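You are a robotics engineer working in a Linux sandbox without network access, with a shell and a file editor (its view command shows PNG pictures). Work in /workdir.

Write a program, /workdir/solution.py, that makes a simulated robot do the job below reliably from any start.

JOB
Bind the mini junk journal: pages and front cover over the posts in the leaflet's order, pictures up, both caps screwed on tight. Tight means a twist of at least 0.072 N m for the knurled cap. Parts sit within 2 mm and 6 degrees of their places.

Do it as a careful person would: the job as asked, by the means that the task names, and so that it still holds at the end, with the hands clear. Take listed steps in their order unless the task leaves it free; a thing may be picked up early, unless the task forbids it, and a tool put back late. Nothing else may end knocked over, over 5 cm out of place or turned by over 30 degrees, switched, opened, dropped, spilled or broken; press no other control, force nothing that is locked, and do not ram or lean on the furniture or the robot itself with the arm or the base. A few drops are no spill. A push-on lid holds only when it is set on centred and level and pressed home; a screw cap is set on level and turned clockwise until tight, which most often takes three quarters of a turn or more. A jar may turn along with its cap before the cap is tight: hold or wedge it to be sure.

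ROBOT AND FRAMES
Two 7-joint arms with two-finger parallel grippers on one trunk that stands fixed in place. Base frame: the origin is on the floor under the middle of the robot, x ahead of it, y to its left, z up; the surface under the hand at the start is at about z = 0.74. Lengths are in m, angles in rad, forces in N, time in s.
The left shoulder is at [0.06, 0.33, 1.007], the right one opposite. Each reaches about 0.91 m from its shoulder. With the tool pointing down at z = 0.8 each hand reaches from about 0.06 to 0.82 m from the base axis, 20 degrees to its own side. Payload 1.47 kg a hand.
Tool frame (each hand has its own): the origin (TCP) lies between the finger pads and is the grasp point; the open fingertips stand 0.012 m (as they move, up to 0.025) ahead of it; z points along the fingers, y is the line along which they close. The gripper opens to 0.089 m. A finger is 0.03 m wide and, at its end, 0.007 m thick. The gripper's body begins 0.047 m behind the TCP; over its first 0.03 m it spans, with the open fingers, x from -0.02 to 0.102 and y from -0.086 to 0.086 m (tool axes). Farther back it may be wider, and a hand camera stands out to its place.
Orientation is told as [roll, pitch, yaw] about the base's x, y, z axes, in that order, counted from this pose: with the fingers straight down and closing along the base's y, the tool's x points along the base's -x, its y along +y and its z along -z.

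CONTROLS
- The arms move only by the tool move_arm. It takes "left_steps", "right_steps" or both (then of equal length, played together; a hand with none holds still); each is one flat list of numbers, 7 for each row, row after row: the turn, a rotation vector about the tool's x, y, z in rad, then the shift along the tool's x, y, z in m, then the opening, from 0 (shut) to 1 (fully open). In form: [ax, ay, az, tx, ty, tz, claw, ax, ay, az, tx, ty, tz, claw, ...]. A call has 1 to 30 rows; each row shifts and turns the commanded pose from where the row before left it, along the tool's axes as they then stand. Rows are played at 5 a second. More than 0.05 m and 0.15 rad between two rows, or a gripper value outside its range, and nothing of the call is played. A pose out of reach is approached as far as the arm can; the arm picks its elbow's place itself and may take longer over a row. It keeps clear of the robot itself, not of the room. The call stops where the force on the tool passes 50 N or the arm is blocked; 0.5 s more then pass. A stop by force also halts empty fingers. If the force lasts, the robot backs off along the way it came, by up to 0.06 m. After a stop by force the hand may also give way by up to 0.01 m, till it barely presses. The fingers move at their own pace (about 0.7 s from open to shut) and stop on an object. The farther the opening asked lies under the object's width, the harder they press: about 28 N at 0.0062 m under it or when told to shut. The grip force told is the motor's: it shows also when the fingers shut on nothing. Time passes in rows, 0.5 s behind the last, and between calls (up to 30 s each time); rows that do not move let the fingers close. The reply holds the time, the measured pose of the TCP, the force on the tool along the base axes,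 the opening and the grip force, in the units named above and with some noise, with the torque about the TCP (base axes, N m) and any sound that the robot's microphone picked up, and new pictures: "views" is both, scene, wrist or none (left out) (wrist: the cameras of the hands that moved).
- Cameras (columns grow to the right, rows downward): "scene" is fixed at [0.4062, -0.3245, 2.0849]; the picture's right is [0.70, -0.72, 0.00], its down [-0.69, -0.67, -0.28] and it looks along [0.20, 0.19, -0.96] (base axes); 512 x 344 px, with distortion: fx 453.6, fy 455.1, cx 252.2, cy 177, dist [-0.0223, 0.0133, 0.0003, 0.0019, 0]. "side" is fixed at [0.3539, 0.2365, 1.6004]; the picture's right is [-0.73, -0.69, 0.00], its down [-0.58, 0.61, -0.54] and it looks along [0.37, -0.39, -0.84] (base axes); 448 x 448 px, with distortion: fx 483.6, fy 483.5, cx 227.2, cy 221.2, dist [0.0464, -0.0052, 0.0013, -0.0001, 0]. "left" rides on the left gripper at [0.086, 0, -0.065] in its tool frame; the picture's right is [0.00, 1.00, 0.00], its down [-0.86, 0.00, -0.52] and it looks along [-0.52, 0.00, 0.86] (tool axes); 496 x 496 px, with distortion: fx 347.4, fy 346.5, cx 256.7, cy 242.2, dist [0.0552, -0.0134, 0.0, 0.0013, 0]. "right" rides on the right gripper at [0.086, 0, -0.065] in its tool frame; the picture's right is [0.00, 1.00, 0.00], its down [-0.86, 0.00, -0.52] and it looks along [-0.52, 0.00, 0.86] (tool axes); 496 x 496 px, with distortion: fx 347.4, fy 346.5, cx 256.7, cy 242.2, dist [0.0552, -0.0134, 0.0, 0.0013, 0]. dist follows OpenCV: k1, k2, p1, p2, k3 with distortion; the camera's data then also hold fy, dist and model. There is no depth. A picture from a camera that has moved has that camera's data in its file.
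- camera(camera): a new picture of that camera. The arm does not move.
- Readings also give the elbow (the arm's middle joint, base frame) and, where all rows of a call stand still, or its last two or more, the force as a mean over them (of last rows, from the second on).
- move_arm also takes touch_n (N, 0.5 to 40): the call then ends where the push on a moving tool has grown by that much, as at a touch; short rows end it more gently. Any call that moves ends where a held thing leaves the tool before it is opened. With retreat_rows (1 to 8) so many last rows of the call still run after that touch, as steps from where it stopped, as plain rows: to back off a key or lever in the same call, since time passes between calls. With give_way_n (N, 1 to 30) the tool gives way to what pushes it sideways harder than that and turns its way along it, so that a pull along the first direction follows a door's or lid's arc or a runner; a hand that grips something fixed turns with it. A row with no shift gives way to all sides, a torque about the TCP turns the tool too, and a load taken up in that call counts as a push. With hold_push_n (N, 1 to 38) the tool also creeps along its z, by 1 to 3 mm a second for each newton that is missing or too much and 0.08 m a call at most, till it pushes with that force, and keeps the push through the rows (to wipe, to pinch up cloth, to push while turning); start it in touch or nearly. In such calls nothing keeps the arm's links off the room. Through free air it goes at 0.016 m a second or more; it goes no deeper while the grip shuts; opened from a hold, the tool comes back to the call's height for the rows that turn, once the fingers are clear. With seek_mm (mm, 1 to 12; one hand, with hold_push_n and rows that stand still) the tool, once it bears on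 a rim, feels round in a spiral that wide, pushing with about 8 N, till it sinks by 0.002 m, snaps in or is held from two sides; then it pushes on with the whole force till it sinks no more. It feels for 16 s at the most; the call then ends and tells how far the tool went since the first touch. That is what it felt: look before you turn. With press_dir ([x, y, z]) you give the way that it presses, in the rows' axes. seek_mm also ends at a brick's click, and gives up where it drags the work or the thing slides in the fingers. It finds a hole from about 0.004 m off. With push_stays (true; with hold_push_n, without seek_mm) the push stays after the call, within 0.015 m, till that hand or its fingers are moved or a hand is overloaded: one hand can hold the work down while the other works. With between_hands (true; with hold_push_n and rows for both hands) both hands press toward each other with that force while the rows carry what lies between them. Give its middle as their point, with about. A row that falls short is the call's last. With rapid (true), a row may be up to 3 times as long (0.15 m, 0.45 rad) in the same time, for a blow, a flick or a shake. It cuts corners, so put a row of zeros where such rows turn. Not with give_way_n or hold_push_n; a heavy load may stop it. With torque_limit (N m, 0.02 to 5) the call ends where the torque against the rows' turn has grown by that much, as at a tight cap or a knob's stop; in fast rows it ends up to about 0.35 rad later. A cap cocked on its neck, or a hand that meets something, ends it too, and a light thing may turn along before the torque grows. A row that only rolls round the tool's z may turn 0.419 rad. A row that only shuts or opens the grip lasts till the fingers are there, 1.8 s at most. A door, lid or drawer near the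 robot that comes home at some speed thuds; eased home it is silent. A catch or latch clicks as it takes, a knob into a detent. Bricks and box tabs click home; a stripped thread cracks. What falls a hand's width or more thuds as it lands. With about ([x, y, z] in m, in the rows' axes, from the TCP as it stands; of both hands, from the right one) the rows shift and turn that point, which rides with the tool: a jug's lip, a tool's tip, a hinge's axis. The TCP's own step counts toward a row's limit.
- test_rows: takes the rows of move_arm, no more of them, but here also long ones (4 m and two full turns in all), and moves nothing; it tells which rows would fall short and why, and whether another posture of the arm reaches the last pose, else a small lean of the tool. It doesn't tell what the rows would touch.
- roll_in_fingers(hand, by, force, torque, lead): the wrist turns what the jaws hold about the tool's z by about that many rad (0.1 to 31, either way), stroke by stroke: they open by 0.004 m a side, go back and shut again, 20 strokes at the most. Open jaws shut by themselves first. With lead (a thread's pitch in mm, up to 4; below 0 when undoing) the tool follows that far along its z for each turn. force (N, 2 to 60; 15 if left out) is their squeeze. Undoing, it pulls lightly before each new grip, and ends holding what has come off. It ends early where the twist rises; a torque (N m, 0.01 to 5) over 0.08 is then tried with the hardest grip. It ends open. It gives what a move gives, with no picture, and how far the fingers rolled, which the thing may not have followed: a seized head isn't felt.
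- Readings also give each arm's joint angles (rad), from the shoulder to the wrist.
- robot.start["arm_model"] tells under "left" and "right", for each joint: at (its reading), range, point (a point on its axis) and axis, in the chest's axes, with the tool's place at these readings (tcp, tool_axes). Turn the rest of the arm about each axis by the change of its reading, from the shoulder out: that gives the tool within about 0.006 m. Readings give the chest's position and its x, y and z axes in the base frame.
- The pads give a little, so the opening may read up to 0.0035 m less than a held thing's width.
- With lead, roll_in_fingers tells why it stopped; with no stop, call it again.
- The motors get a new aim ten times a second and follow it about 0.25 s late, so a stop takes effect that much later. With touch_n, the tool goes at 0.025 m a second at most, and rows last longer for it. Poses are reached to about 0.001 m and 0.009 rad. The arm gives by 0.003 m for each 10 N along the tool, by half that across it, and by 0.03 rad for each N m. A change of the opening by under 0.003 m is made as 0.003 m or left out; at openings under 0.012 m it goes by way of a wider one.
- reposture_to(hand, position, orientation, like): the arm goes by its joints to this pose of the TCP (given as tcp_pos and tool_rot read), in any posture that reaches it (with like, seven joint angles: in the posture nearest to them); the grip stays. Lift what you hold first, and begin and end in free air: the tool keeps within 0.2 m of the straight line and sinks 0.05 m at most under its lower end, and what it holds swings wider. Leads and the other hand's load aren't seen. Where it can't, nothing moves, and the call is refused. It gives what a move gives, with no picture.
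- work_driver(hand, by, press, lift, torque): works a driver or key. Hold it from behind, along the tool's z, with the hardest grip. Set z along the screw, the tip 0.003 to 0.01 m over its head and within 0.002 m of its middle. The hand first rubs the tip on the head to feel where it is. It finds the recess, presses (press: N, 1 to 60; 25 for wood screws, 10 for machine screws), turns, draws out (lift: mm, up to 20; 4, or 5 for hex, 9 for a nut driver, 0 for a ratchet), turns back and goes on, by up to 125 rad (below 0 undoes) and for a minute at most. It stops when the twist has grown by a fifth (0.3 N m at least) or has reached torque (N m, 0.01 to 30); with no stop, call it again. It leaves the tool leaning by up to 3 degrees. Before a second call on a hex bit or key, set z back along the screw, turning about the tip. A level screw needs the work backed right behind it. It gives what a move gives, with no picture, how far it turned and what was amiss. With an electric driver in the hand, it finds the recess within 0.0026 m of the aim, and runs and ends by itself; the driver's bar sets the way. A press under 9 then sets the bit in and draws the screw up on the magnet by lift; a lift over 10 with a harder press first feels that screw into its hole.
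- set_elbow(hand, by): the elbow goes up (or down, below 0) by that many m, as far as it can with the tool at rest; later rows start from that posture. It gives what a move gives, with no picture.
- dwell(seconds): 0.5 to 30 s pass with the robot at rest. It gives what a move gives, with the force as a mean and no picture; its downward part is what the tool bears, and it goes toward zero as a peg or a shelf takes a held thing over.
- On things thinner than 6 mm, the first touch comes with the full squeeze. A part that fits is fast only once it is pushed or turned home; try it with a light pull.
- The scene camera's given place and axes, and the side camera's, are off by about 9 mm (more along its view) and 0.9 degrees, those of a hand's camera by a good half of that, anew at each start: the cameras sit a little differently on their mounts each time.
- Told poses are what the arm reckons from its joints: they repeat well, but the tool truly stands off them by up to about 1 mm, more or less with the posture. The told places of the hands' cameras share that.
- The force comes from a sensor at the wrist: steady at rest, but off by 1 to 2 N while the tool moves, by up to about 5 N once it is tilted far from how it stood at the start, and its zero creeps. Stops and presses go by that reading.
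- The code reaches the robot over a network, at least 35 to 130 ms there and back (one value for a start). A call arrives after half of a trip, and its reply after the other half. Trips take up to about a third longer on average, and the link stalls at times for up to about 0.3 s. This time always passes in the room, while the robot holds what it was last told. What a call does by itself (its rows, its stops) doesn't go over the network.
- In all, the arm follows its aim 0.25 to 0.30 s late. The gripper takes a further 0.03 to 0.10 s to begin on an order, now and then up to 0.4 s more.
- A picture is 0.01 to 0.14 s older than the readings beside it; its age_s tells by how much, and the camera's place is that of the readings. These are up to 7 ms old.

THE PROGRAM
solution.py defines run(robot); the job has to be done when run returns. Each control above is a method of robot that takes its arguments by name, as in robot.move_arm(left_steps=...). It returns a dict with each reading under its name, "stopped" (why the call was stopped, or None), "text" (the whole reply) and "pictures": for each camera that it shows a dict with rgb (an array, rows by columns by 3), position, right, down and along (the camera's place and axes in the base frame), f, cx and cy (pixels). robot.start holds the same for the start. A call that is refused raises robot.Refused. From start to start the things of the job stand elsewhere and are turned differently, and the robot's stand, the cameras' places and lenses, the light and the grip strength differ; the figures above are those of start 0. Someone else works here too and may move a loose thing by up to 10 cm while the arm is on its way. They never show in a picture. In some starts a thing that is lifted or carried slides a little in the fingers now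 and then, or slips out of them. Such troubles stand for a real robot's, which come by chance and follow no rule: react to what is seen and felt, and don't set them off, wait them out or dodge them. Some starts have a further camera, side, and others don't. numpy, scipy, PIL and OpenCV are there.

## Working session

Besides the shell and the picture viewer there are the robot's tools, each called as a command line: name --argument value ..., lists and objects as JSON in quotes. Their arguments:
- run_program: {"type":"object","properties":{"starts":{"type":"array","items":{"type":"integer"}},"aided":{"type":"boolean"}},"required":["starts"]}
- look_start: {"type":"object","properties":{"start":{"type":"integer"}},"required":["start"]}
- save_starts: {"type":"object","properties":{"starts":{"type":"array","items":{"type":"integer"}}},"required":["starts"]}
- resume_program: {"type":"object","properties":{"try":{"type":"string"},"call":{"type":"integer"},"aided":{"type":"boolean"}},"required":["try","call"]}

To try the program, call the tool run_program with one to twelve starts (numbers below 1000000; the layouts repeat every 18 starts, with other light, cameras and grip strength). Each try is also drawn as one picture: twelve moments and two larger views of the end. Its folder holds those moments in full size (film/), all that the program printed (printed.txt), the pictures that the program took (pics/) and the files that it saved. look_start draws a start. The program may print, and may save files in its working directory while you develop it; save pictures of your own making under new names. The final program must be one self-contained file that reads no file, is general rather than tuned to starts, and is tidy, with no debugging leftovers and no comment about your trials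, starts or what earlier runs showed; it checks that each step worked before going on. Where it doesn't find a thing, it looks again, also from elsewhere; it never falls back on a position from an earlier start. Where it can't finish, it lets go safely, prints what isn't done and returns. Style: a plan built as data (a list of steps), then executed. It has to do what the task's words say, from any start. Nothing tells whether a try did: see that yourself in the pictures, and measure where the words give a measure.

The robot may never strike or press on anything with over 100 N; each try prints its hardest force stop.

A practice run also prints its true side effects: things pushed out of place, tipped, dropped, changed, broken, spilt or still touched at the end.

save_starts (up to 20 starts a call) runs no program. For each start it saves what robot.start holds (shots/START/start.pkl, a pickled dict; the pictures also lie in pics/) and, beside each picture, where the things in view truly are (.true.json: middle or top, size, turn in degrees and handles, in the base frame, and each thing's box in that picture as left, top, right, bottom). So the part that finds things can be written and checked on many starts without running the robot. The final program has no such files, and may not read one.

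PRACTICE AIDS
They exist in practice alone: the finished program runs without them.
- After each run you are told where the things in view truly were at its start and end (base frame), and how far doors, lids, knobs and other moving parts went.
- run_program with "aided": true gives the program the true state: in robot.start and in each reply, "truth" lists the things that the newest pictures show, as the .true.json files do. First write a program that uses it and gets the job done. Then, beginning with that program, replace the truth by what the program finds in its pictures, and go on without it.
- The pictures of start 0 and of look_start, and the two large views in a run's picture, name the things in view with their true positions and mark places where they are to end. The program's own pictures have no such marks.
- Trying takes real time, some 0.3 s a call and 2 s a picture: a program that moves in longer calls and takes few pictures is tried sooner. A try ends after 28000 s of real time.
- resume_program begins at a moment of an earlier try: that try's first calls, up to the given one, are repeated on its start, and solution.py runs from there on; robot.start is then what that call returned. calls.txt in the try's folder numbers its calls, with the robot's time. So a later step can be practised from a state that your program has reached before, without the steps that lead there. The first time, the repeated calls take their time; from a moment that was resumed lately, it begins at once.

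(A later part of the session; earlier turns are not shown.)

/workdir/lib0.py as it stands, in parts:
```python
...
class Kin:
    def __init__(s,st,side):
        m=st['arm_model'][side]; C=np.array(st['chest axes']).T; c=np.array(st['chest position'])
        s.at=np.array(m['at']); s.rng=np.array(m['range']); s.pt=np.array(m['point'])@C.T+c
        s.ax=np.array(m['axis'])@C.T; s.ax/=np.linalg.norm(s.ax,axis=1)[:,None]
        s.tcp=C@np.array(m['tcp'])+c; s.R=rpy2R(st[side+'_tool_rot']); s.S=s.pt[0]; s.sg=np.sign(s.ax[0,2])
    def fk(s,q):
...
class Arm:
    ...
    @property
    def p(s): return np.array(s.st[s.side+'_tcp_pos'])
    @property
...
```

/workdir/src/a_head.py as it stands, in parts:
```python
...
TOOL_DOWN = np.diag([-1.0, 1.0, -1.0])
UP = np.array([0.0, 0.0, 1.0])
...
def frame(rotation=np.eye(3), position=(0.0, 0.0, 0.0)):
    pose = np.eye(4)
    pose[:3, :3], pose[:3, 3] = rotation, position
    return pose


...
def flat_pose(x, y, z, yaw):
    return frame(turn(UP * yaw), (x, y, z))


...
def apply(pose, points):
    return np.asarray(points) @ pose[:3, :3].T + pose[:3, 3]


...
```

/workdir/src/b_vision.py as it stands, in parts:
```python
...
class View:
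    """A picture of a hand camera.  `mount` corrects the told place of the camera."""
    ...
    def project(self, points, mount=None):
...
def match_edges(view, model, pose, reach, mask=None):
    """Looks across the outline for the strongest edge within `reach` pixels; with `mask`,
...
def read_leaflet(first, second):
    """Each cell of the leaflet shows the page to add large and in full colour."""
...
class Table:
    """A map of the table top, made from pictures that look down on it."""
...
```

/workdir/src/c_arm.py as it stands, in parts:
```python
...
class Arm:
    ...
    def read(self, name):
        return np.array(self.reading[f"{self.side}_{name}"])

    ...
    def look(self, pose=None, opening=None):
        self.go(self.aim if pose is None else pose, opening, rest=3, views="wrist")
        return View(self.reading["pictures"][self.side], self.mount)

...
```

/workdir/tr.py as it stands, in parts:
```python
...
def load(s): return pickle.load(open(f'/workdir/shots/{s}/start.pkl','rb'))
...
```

```bash
cd /workdir && for s in 0 2 3 6; do echo "--- $s"; sed -n '/put the front cover/,$p' runs/015_start$s/notes.txt | grep -v -E 'survey|posts|stroke 0.0500 2.0 False|stroke 0.0500 1.9. False' | cut -c1-150 | head -42; done
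```

```text
--- 0
187 312s locate purple page 0.857 0.812 <0.6457 -0.0872 0.7530 -90.8>
191 316s locate front cover 0.660 0.812 <0.7058 0.0696 0.7615 -61.7>
199 331s caps [0.753 -0.213 0.740] [0.859 0.0042 0.740]
202 338s locate purple page 0.853 0.759 <0.6462 -0.0870 0.7530 -90.9>
206 343s locate front cover 0.694 0.234 <0.4814 -0.1821 0.7724 99.0>
213 357s caps [0.752 -0.213 0.740] [0.861 0.0047 0.740]
217 365s locate purple page 0.860 0.786 <0.6455 -0.0873 0.7530 -90.8>
221 370s locate front cover 0.645 0.830 <0.7061 0.0694 0.7614 -61.7>
224 376s take front cover 0.0560 17.0 [0.564 0.487 -0.0985] [0.500 0.600 0.700]
227 381s held 0.918 [0.524 0.315 -0.170] [-0.678 -1.6 -0.153]
229 384s down False 7.8 [0.627 0.471 -7.3] [0.300 0.400 0.600]
230 385s held 0.828 [-0.211 0.185 0.556] [-0.0949 -0.359 0.0069]
233 390s seated 0.812 [-0.906 0.175 0.291] [0.144 -0.135 0.0542]
233 390s == set the first cap on its post
233 390s cap grip [0.752 -0.213 0.740] right 0.167 0.0000
236 393s locate front cover 0.776 0.821 <0.6461 -0.0869 0.7560 -91.4>
240 399s cap 0.795 <0.7534 -0.2132 0.7400 0.0>
243 404s take cap 0.0128 15.8 [-0.250 0.185 -0.613] [0.700 -0.400 0.400]
248 411s cap down True [0.0372 -0.0419 0.817] [0.900 -0.300 0.600]
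253 417s cap down True [0.862 0.306 0.417] [0.800 -0.500 0.100]
258 423s cap down True [-0.0410 -0.399 0.417] [0.800 -0.300 0.500]
263 428s cap down True [0.314 -0.181 -0.0833] [0.400 -0.300 0.300]
268 434s cap down True [0.0882 -0.106 -0.183] [0.600 -0.200 0.500]
273 441s cap down True [0.546 0.236 -3.8] [0.800 -0.200 0.800]
275 443s == screw the first cap tight
279 450s locate front cover 0.746 0.768 <0.6477 -0.0861 0.7560 -91.5>
286 464s hold left [0.887 0.869 -0.0590 1.5 -1.1 0.794 0.447] [1.8 -1.3 -2.3] [-0.800 0.400 9.1]
287 465s cap 0.500 <0.6799 -0.0699 0.7587 0.0>
287 465s !! screw the first cap tight: the cap is not on its post
289 468s == screw the first cap tight
293 475s locate front cover 0.753 0.741 <0.6514 -0.0868 0.7560 -91.5>
300 490s hold left [0.883 0.878 -0.0590 1.5 -1.1 0.794 0.436] [1.2 -1.5 -2.4] [-0.100 0.400 6.4]
301 491s cap 0.538 <0.6831 -0.0692 0.7587 0.0>
353 623s STOP stopped in row 3 (right hand): the torque grew by the amount asked; the commanded pose is now the measured one
353 623s stroke 0.0500 0.214 True -0.0400 [1.6 0.500 0.200] 28.1
357 636s stroke 0.110 0.799 False 0.0300 [-1.9 -1.9 0.600] 27.9
361 651s stroke 0.110 0.798 False 0.0500 [1.2 -0.400 0.0000] 27.6
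365 656s STOP stopped in row 3 (right hand): the torque grew by the amount asked; the commanded pose is now the measured one
365 656s stroke 0.0820 0.0250 True -0.0500 [1.2 -0.500 0.0000] 27.8
369 661s !! screw the first cap tight: the left arm fell short of a pose
371 664s == screw the first cap tight
375 670s locate front cover 0.738 0.786 <0.6503 -0.0862 0.7560 -90.3>
--- 2
176 295s locate purple page 0.875 0.696 <0.6681 -0.0982 0.7530 -90.3>
187 312s caps [0.748 -0.225 0.740] [0.677 0.0977 0.740]
191 322s locate purple page 0.876 0.732 <0.6677 -0.0986 0.7530 -90.4>
195 327s locate front cover 0.618 0.938 <0.5520 0.0069 0.7618 -89.1>
198 332s take front cover 0.0560 18.1 [-0.0096 0.263 -0.127] [0.600 0.300 0.300]
201 337s held 0.848 [0.460 0.0769 -0.193] [-0.299 -0.211 0.138]
203 340s down True 8.8 [0.643 -0.0170 -3.5] [0.500 0.200 -0.300]
206 344s held 0.853 [-0.557 0.0993 0.143] [-0.146 0.0338 0.0004]
208 346s down False 8.7 [0.179 0.553 -8.8] [0.400 0.0000 0.100]
209 348s held 0.770 [0.241 -0.565 -0.565] [0.395 -0.293 -0.0797]
212 352s seated 0.786 [-0.189 0.294 0.375] [0.374 -1.5 0.113]
212 352s == set the first cap on its post
212 352s cap grip [0.677 0.0977 0.740] right 0.606 0.300
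215 356s locate front cover 0.776 0.804 <0.6686 -0.0983 0.7560 -91.5>
219 361s cap 0.770 <0.6769 0.0969 0.7400 0.0>
222 368s take cap 0.0128 15.4 [-0.261 -0.222 0.358] [0.600 -0.100 0.400]
227 376s cap down True [0.519 0.0541 -3.8] [0.400 0.100 0.600]
229 378s == screw the first cap tight
233 383s locate front cover 0.731 0.759 <0.6693 -0.0980 0.7560 -91.5>
240 397s hold left [0.881 0.944 -0.0720 1.4 -1.1 0.806 0.377] [0.877 -0.699 -2.7] [-3.2 2.6 9.8]
241 398s cap 0.603 <0.6998 -0.0806 0.7587 -0.0>
293 539s STOP stopped in row 3 (right hand): the torque grew by the amount asked; the commanded pose is now the measured one
293 539s stroke 0.0500 0.176 True -0.0200 [1.8 -0.300 -0.100] 28.0
297 550s STOP stopped in row 16 (right hand): the torque grew by the amount asked; the commanded pose is now the measured one
297 550s stroke 0.110 0.416 True -0.0400 [1.6 0.0000 -0.100] 27.3
301 555s STOP stopped in row 3 (right hand): the torque grew by the amount asked; the commanded pose is now the measured one
301 555s stroke 0.110 0.0460 True -0.0300 [1.2 0.300 0.0000] 27.4
305 560s STOP stopped in row 3 (right hand): the torque grew by the amount asked; the commanded pose is now the measured one
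305 560s stroke 0.0820 0.0160 True -0.0300 [1.2 0.400 0.200] 27.8
309 565s !! screw the first cap tight: the left arm fell short of a pose
311 568s == screw the first cap tight
315 575s locate front cover 0.743 0.732 <0.6654 -0.0980 0.7560 -89.2>
322 588s hold left [0.890 0.956 -0.0630 1.3 -1.0 0.853 0.384] [0.261 -0.844 -2.3] [-3.5 3.3 11.0]
323 590s cap 0.564 <0.6951 -0.0790 0.7560 0.0>
327 596s STOP stopped in row 2 (right hand): the torque grew by the amount asked; the commanded pose is now the measured one
327 596s stroke 0.0500 0.0240 True -0.0200 [2.0 -0.400 0.200] 28.1
331 607s STOP stopped in row 22 (right hand): the torque grew by the amount asked; the commanded pose is now the measured one
331 607s stroke 0.110 0.582 True -0.0400 [2.0 0.100 0.100] 28.2
335 613s STOP stopped in row 3 (right hand): the torque grew by the amount asked; the commanded pose is now the measured one
335 613s stroke 0.110 0.0300 True -0.0300 [1.7 0.200 0.300] 28.1
339 618s STOP stopped in row 2 (right hand): the torque grew by the amount asked; the commanded pose is now the measured one
339 618s stroke 0.0820 0.0140 True -0.0300 [1.8 0.200 0.200] 27.8
--- 3
178 317s locate purple page 0.879 0.714 <0.5856 0.1767 0.7530 -90.6>
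182 324s locate front cover 0.637 0.438 <0.4281 -0.2661 0.7714 -90.0>
185 330s locate front cover 0.627 0.495 <0.4281 -0.2306 0.7670 91.4>
187 336s locate front cover 0.581 0.664 <0.4162 -0.1881 0.7643 90.1>
190 341s take front cover 0.0517 0.100 [0.199 0.0016 0.300] [0.700 0.0000 0.0000]
197 355s caps [0.806 -0.273 0.740] [0.715 -0.0744 0.740]
201 365s locate purple page 0.857 0.741 <0.5856 0.1769 0.7530 -90.6>
205 370s locate front cover 0.634 0.857 <0.6007 -0.0169 0.7616 -68.6>
208 375s take front cover 0.0559 19.2 [0.155 -0.123 -0.141] [0.600 0.100 -0.100]
211 380s held 0.852 [0.0907 -0.0457 -0.222] [-0.348 -0.827 0.0254]
213 383s down False 8.4 [0.124 -0.285 -8.6] [0.600 0.0000 -0.400]
214 384s held 0.736 [0.466 0.864 0.626] [-0.625 -0.105 0.216]
217 389s seated 0.857 [0.105 -0.0273 1.2] [-0.0657 -1.7 -0.211]
217 389s == set the first cap on its post
217 389s cap grip [0.715 -0.0744 0.740] right 0.372 0.300
220 393s locate front cover 0.789 0.821 <0.5854 0.1768 0.7560 -90.7>
224 398s cap 0.824 <0.7167 -0.0741 0.7400 0.0>
227 404s take cap 0.0129 18.2 [-0.493 0.217 -0.742] [0.700 0.100 0.500]
232 413s cap down True [0.514 0.741 -4.1] [0.900 0.800 0.400]
234 415s == screw the first cap tight
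239 425s locate front cover 0.748 0.696 <0.5850 0.1759 0.7560 -90.8>
246 439s hold right [0.984 0.808 -0.0660 1.6 -1.3 0.607 0.443] [0.0208 1.6 -2.5] [-1.8 -2.3 9.6]
247 441s cap 0.410 <0.6168 0.1955 0.7587 -0.0>
247 441s !! screw the first cap tight: the cap is not on its post
249 444s == screw the first cap tight
254 451s locate front cover 0.747 0.741 <0.5855 0.1764 0.7560 -90.9>
261 465s hold right [0.829 0.757 -0.0140 1.7 -1.7 0.326 0.492] [1.5 0.260 -1.9] [-1.7 -2.1 9.5]
262 467s cap 0.500 <0.6177 0.1969 0.7587 -0.0>
262 467s !! screw the first cap tight: the cap is not on its post
264 470s == screw the first cap tight
268 477s locate front cover 0.756 0.723 <0.5878 0.1777 0.7560 -91.0>
275 491s hold right [0.833 0.764 -0.0160 1.7 -1.7 0.330 0.482] [0.720 0.871 -2.0] [-2.5 -2.9 10.6]
276 492s cap 0.487 <0.6196 0.1977 0.7587 0.0>
276 492s !! screw the first cap tight: the cap is not on its post
278 495s == screw the first cap tight
283 503s locate front cover 0.744 0.670 <0.5894 0.1794 0.7560 -91.0>
290 517s hold right [0.831 0.768 -0.0170 1.7 -1.7 0.328 0.487] [0.800 0.165 -2.3] [-2.4 -2.9 10.7]
291 518s cap 0.474 <0.6212 0.1984 0.7587 -0.0>
291 518s !! screw the first cap tight: the cap is not on its post
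293 522s == screw the first cap tight
298 530s locate front cover 0.740 0.723 <0.5905 0.1792 0.7560 -91.0>
305 544s hold right [0.834 0.773 -0.0210 1.7 -1.7 0.328 0.492] [1.1 1.5 -2.5] [-1.8 -2.0 9.3]
--- 6
179 323s locate purple page 0.876 0.804 <0.6573 -0.0765 0.7530 -89.9>
183 329s locate front cover 0.605 0.250 <0.4278 -0.0082 0.7647 91.0>
189 342s caps [0.849 -0.140 0.740] [0.823 0.0159 0.740]
192 349s locate purple page 0.852 0.670 <0.6562 -0.0771 0.7530 -90.1>
196 355s locate front cover 0.637 0.839 <0.6871 0.1480 0.7613 -102.7>
199 361s take front cover 0.0560 19.0 [0.607 0.269 0.296] [0.100 -0.400 -0.100]
202 366s held 0.885 [-0.561 -0.0840 0.401] [-0.307 1.1 0.101]
204 369s down True 7.9 [0.169 -0.203 -4.3] [0.200 -0.300 -0.200]
207 373s held 0.938 [0.0317 0.0882 -0.0511] [-0.182 -0.0451 -0.0010]
209 376s down True 7.9 [0.278 -0.163 -4.3] [0.300 -0.300 -0.300]
212 380s held 0.885 [-0.237 -0.188 0.0760] [-0.0065 0.0923 -0.0499]
214 383s down False 7.8 [-0.191 0.530 -7.3] [0.200 -0.200 0.0000]
215 385s held 0.792 [0.315 0.716 0.0143] [-0.424 -0.0460 0.0969]
218 389s seated 0.750 [0.120 0.408 0.821] [0.534 -0.464 -0.104]
218 389s == set the first cap on its post
218 389s cap grip [0.849 -0.140 0.740] right 0.237 0.600
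222 398s locate front cover 0.807 0.804 <0.6589 -0.0777 0.7560 -90.6>
226 405s cap 0.771 <0.8488 -0.1384 0.7400 -0.0>
229 410s take cap 0.0128 16.4 [-0.443 -0.417 -0.566] [0.600 -1.5 -0.100]
234 420s cap down True [0.0072 0.178 -2.2] [0.400 -1.7 -0.300]
236 423s == screw the first cap tight
240 428s locate front cover 0.770 0.741 <0.6593 -0.0767 0.7560 -90.1>
247 442s hold left [0.871 0.885 -0.0630 1.5 -1.1 0.805 0.431] [1.2 -1.2 -1.7] [-1.2 0.800 9.8]
248 443s cap 0.577 <0.6899 -0.0591 0.7587 -0.0>
300 582s STOP stopped in row 3 (right hand): the torque grew by the amount asked; the commanded pose is now the measured one
300 582s stroke 0.0500 0.215 True -0.0500 [0.800 -0.600 0.200] 27.2
304 598s stroke 0.110 0.794 False 0.0300 [0.200 -0.400 0.600] 27.6
308 608s STOP stopped in row 13 (right hand): the torque grew by the amount asked; the commanded pose is now the measured one
308 608s stroke 0.110 0.337 True -0.0100 [0.700 -0.400 0.700] 28.6
312 613s STOP stopped in row 3 (right hand): the torque grew by the amount asked; the commanded pose is now the measured one
312 613s stroke 0.0820 0.0190 True -0.0500 [0.800 -0.600 0.500] 28.0
316 618s !! screw the first cap tight: the left arm fell short of a pose
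318 621s == screw the first cap tight
322 628s locate front cover 0.754 0.723 <0.6603 -0.0773 0.7560 -89.3>
329 643s hold left [0.873 0.894 -0.0650 1.4 -1.1 0.815 0.426] [1.1 -1.3 -1.3] [-1.7 0.900 9.8]
330 645s cap 0.590 <0.6910 -0.0592 0.7560 -0.0>
334 651s STOP stopped in row 2 (right hand): the torque grew by the amount asked; the commanded pose is now the measured one
334 651s stroke 0.0500 0.0080 True -0.0600 [1.4 -0.400 0.500] 27.8
338 660s STOP stopped in row 12 (right hand): the torque grew by the amount asked; the commanded pose is now the measured one
338 660s stroke 0.110 0.324 True -0.0600 [1.3 -0.300 0.400] 27.4
342 669s STOP stopped in row 13 (right hand): the torque grew by the amount asked; the commanded pose is now the measured one
342 669s stroke 0.110 0.319 True -0.0600 [1.1 -0.300 0.300] 27.3
```

```bash
cd /workdir && cat > dv.py <<'E'
import glob,pickle,time,re,sys
exec(''.join(open(f).read() for f in sorted(glob.glob('/workdir/src/[a-e]_*.py'))))
def note(*a): pass
np.set_printoptions(precision=2,suppress=True,linewidth=160)
class Log:
    def __init__(s,run):
        d=pickle.load(open(f'/workdir/runs/{run}/log.pkl','rb'));s.m=d['mounts'];s.L={e[0]:e for e in d['log']};s.start=d['start']
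        s.notes=[l.split(' ',2) for l in open(f'/workdir/runs/{run}/notes.txt').read().split('\n') if re.match(r'\d+ \d+s ',l)]
    def side(s,n): return next(iter(s.L[n][3]['pictures']))
    def view(s,n): k=s.side(n); return View(s.L[n][3]['pictures'][k],s.m[k])
    def tool(s,n,k=None):
        k=k or s.side(n);r=s.L[n][3];return frame(Rotation.from_euler('xyz',r[k+'_tool_rot']).as_matrix()@TOOL_DOWN,r[k+'_tcp_pos'])
    def find(s,key): return [(int(n),t) for n,_,t in s.notes if t.startswith(key)]
    def pics(s,a,b): return [n for n in range(a,b+1) if n in s.L and s.L[n][3].get('pictures')]
def pose_in(t):
    x,y,z,a=map(float,re.findall(r'<(.*?)>',t)[-1].split());return flat_pose(x,y,z,np.radians(a))
def crop(v,c,r,k,pts=()):
    u=np.rint(v.project(np.array(c,float))).astype(int);im=cv2.copyMakeBorder(v.rgb.astype(np.uint8)[...,::-1],200,200,200,200,0)
    u=np.clip(u,-100,595);im=cv2.resize(im[u[1]-r+200:u[1]+r+200,u[0]-r+200:u[0]+r+200],None,fx=k,fy=k,interpolation=cv2.INTER_CUBIC)
    for P,col in pts:
        for p in P: cv2.circle(im,tuple(np.rint((p-u+r+.5)*k-.5).astype(int).tolist()),1,col,-1)
    return im
def grid(ims,cols,out='/workdir/v/a.png'):
    h=max(i.shape[0] for i in ims);w=max(i.shape[1] for i in ims)
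    ims=[cv2.copyMakeBorder(i,0,h-i.shape[0],0,w-i.shape[1],0) for i in ims]
    while len(ims)%cols: ims.append(np.zeros_like(ims[0]))
    cv2.imwrite(out,np.vstack([np.hstack(ims[i:i+cols]) for i in range(0,len(ims),cols)]))
def leaflet_of(L):
    P=L.pics(L.find('== read')[0][0]+1,L.find('leaflet')[0][0]);V=[L.view(n) for n in P]
    for a,b in combinations(V,2):
        f=read_leaflet(a,b)
        if f:return f
def survey_views(L): return [L.view(n) for n in L.pics(L.find('== find')[0][0]+1,L.find('survey')[0][0])]
E
cat > t7.py <<'E'
from dv import *
ims=[]
for s in (0,2,3,6):
    L=Log(f'015_start{s}');V=survey_views(L);T=Table(V,leaflet_of(L))
    im=np.dstack([T.top*120,T.free*200,T.free*0]).astype(np.uint8)[::-1,::-1]
    ims+=[cv2.resize(v.rgb.astype(np.uint8)[...,::-1],(400,400)) for v in V]+[im]
grid(ims,3)
ims=[]
for s in (0,3,6):
    L=Log(f'015_start{s}')
    for n,t in [x for x in L.find('cap 0.')][:2]:
        v=L.view(n);p=pose_in(t);e=match_edges(v,cap_model,p,1.5)
        ims.append(crop(v,p[:3,3]+UP*.006,30,7,[(v.project(apply(p,e.points)),(0,0,255))]))
grid(ims,3,'v/b.png')
E
python3 t7.py
```

```text
(no output)
```

View /workdir/v/a.png

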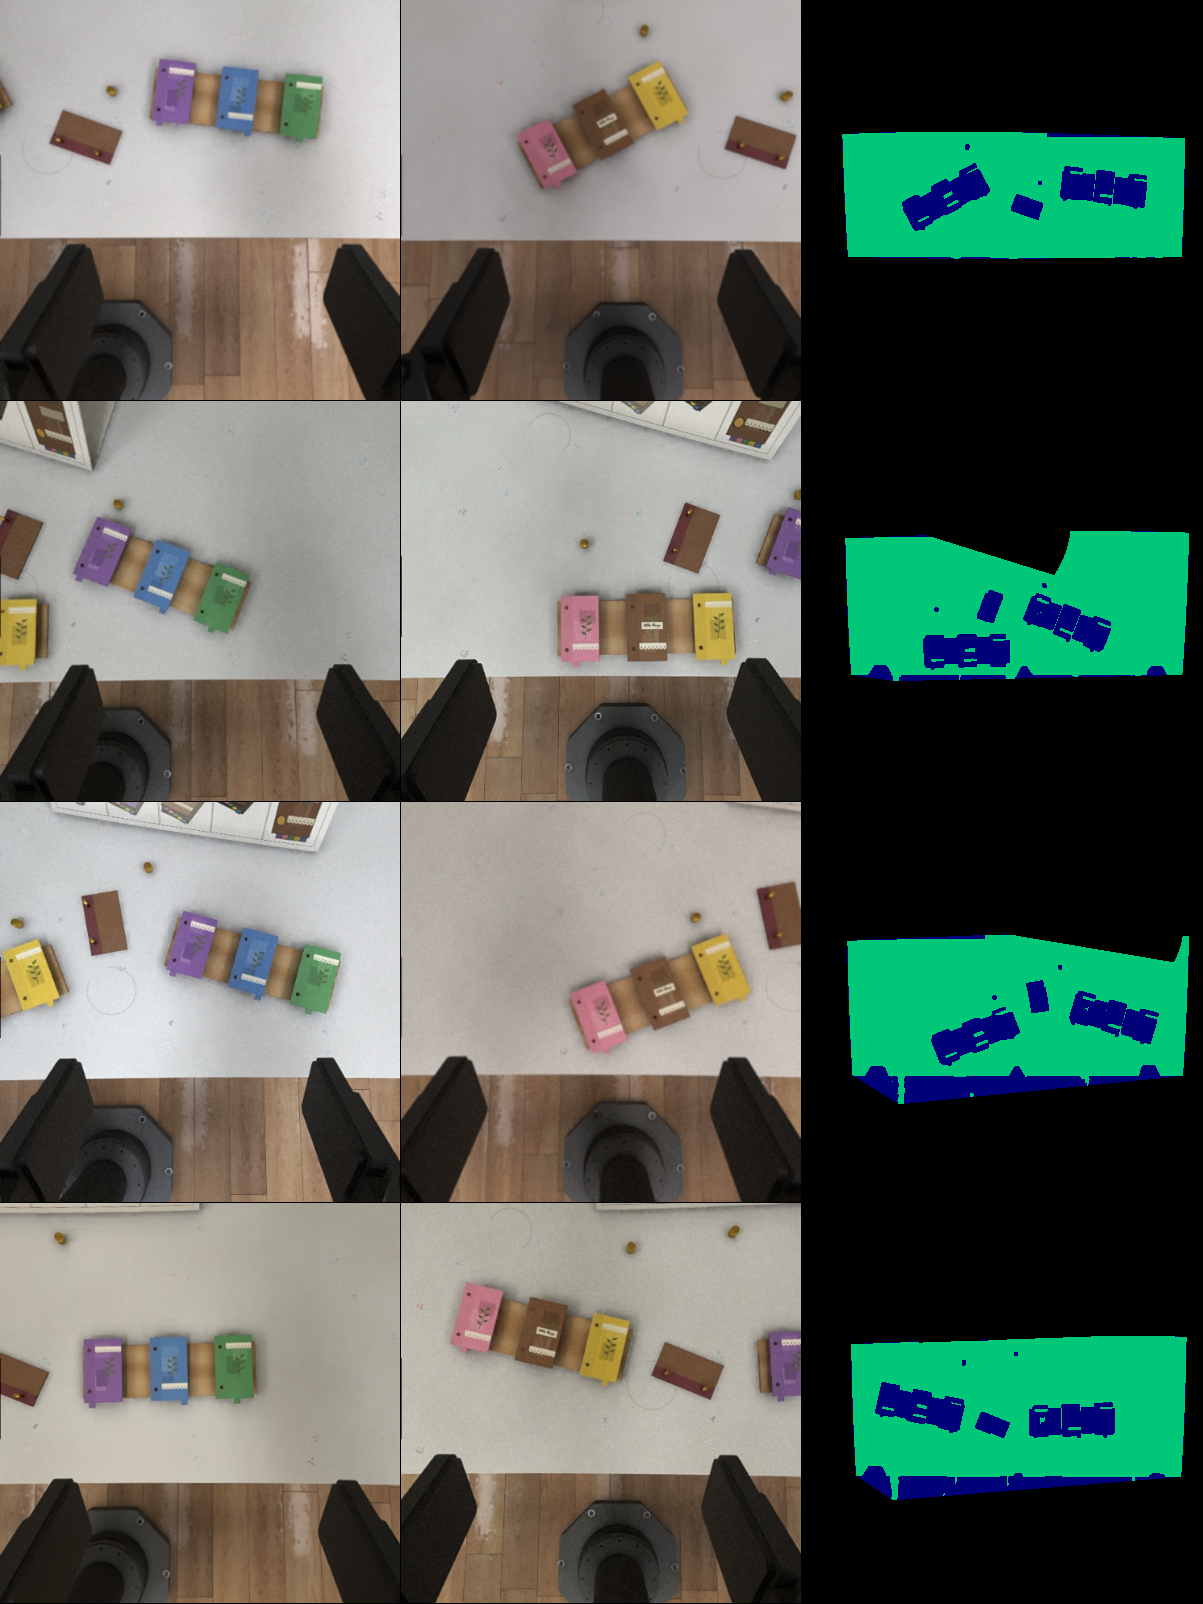

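View /workdir/v/b.png

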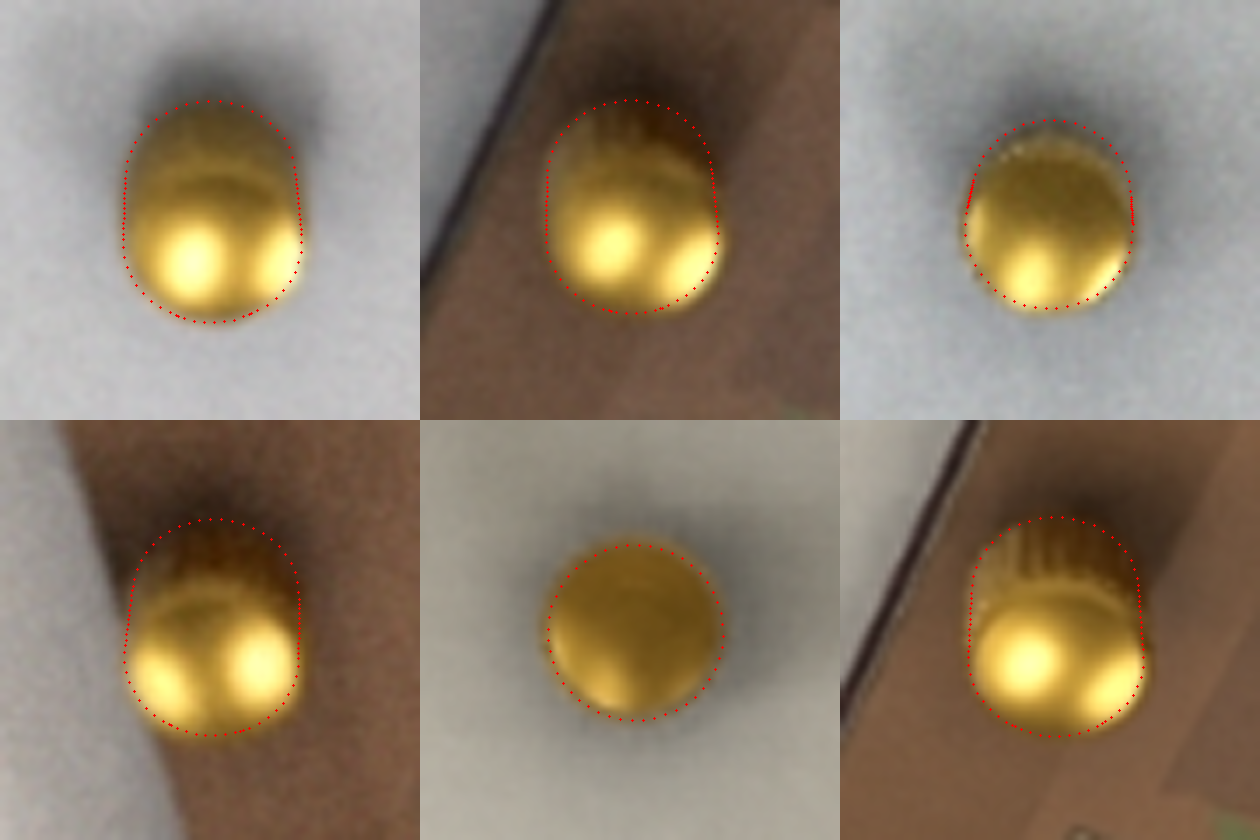

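```bash
cd /workdir && wc -l src/*.py && cat src/a_head.py && cat build.sh
```

```text
  147 src/a_head.py
  450 src/b_vision.py
  180 src/c_arm.py
  529 src/d_job.py
   52 src/e_run.py
   39 src/z_dev.py
 1397 total
"""Binds the mini junk journal.

The hands survey the table, calibrate their cameras on a page and read the leaflet.  From
that a plan (a list of steps) is built, and then carried out with a check after every step.
Lengths are in m, angles in rad, poses are 4 x 4 matrices in the base frame.
"""
from dataclasses import dataclass
from itertools import combinations, product

import cv2
import numpy as np
from scipy.ndimage import gaussian_filter1d
from scipy.optimize import least_squares
from scipy.spatial.transform import Rotation

# ---------------------------------------------------------------- the kit and the robot

TABLE_Z = 0.74
RISER_HEIGHT = 0.018
HOLES = np.array([[-0.019, 0.03], [-0.019, -0.03]])     # also the posts, in a sheet's frame
HOLE_RADIUS = 0.0028
BAND_EDGE = -0.011                                      # the back cover's spine band ends here
POST_TIPS = np.c_[HOLES, [0.021, 0.021]]                # in the back cover's frame
POST_PROFILE = [(0.0024, -0.006), (0.0024, -0.0007), (0.0017, 0.0)]     # radius, height over tip
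POST_WIDTH = 0.0048
CAP_WIDTH = 0.0128
THREAD_TRAVEL, THREAD_TURN = 0.0027, 24.0               # from setting a cap on to its seat
CAP_PROFILE = [(0.0064, 0.0), (0.0064, 0.0105), (0.0056, 0.012), (0.002, 0.013)]

# log(red / green) and log(blue / green), with the table top as white
COLOURS = {"blue": (-0.32, 0.35), "green": (-0.44, -0.41), "purple": (0.30, 0.47),
           "pink": (0.46, 0.15), "yellow": (0.15, -0.89), "brown": (0.32, -0.32),
           "maroon": (0.60, 0.04), "brass": (0.24, -0.95)}
PAGE_COLOURS = ("blue", "green", "pink", "purple", "yellow")

FULL_OPENING = 0.0888
FULL_STRETCH = 0.646
TRAVEL_Z = TABLE_Z + 0.11
FINGER_HALF_WIDTH = 0.015
CAMERA_PLACE = np.array([0.086, 0.0, -0.065])
CAMERA_TILT = 0.544
HAND_CORNERS = np.array([(0.115, 0.05, -0.05), (0.115, -0.05, -0.05), (0.115, 0.05, -0.1), (0.115, -0.05, -0.1),
                         (0.02, 0.086, -0.047), (0.02, -0.086, -0.047), (0.015, 0.0, 0.02)])
TOOL_DOWN = np.diag([-1.0, 1.0, -1.0])
UP = np.array([0.0, 0.0, 1.0])

# ---------------------------------------------------------------- the way of working

ATTEMPTS = 5
LEANS = (0.3, 0.45, 0.6, 0.75)
GRIP_DEPTH = 0.004          # how far the fingers reach below a sheet that lies on risers
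CAP_GRIP_HEIGHT = 0.002     # how far they stay above a cap's foot
CARRY_LIFT = 0.032
SHEET_OPENING = 0.074
SIDE_PLAY = 0.011           # how much wider than a thing the fingers open
STROKE = 2.0
DRAWING_TORQUE = 0.11       # N m; a cap is drawn up with this twist ...
PROOF_TORQUE = 0.082        # ... and must then stand this one (tight is 0.072)
WORK_AREA = np.array([(x, y, 0) for x in np.linspace(-0.046, 0.046, 9) for y in np.linspace(-0.056, 0.056, 11)])
COVER_AREA = WORK_AREA * (0.61, 0.9, 1)
THREADING_OFFSETS = 0.0006 * np.array([(0, 0), (0, 0), (0, 1), (0, -1), (1, 0), (-1, 0)])

# turn from the arm's bearing, lean, distance, and offset of the point that is looked at
CALIBRATION_VIEWS = [(0, 0.4, 0.25, (0, 0)), (0, 0.4, 0.15, (0, 0)), (0, 0.4, 0.17, (-0.04, 0.04)),
                     (0, 0.4, 0.17, (-0.04, -0.04)), (0.8, 0.3, 0.16, (0, 0)), (-0.8, 0.3, 0.16, (0, 0)),
                     (0, 0.15, 0.16, (0, 0)), (0, 0.8, 0.17, (0, 0))]


class Trouble(Exception):
    """A step did not work out; it may be tried again."""


@dataclass
class Sheet:
    """A page or a cover.  Its frame lies in the middle of its top face, with y along the
    spine and the holes toward -x."""
    name: str
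    colour: str
    width: float
    length: float
    thickness: float
    pose: np.ndarray = None

    def distance(self, points):
        """How far the points are from the sheet, seen from above."""
        local = np.abs(apply(np.linalg.inv(self.pose), points))
        return np.maximum(local[..., 0] - self.width / 2, local[..., 1] - self.length / 2)


# ---------------------------------------------------------------- geometry

def frame(rotation=np.eye(3), position=(0.0, 0.0, 0.0)):
    pose = np.eye(4)
    pose[:3, :3], pose[:3, 3] = rotation, position
    return pose


def turn(vector):
    return cv2.Rodrigues(np.asarray(vector, float))[0]


def turn_vector(rotation):
    return Rotation.from_matrix(rotation).as_rotvec()


def nudge(six):
    return frame(turn(six[3:]), six[:3])


def flat_pose(x, y, z, yaw):
    return frame(turn(UP * yaw), (x, y, z))


def shifted(pose, offset):
    return frame(pose[:3, :3], pose[:3, 3] + offset)


def apply(pose, points):
    return np.asarray(points) @ pose[:3, :3].T + pose[:3, 3]


def yaw_of(pose):
    return np.arctan2(pose[1, 0], pose[0, 0])


def tilt_of(pose):
    return np.arccos(np.clip(pose[2, 2], -1.0, 1.0))


def wrap(angle):
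    return (angle + np.pi) % (2 * np.pi) - np.pi


def direction(heading):
    return np.array([np.cos(heading), np.sin(heading), 0.0])


def gap(a, b):
    """Horizontal distance of two points."""
    return float(np.hypot(a[0] - b[0], a[1] - b[1]))


def ring(count):
    angles = np.linspace(0, 2 * np.pi, count, endpoint=False)
    return np.c_[np.cos(angles), np.sin(angles), np.zeros(count)]


#!/bin/bash
cd /workdir
if [ "$1" = final ]; then cat src/[a-e]_*.py | grep -v '# dev$' > solution.py; else cat src/[a-e]_*.py src/z_dev.py > solution.py; fi
python3 -c "import ast;ast.parse(open('solution.py').read())" && wc -l solution.py
```

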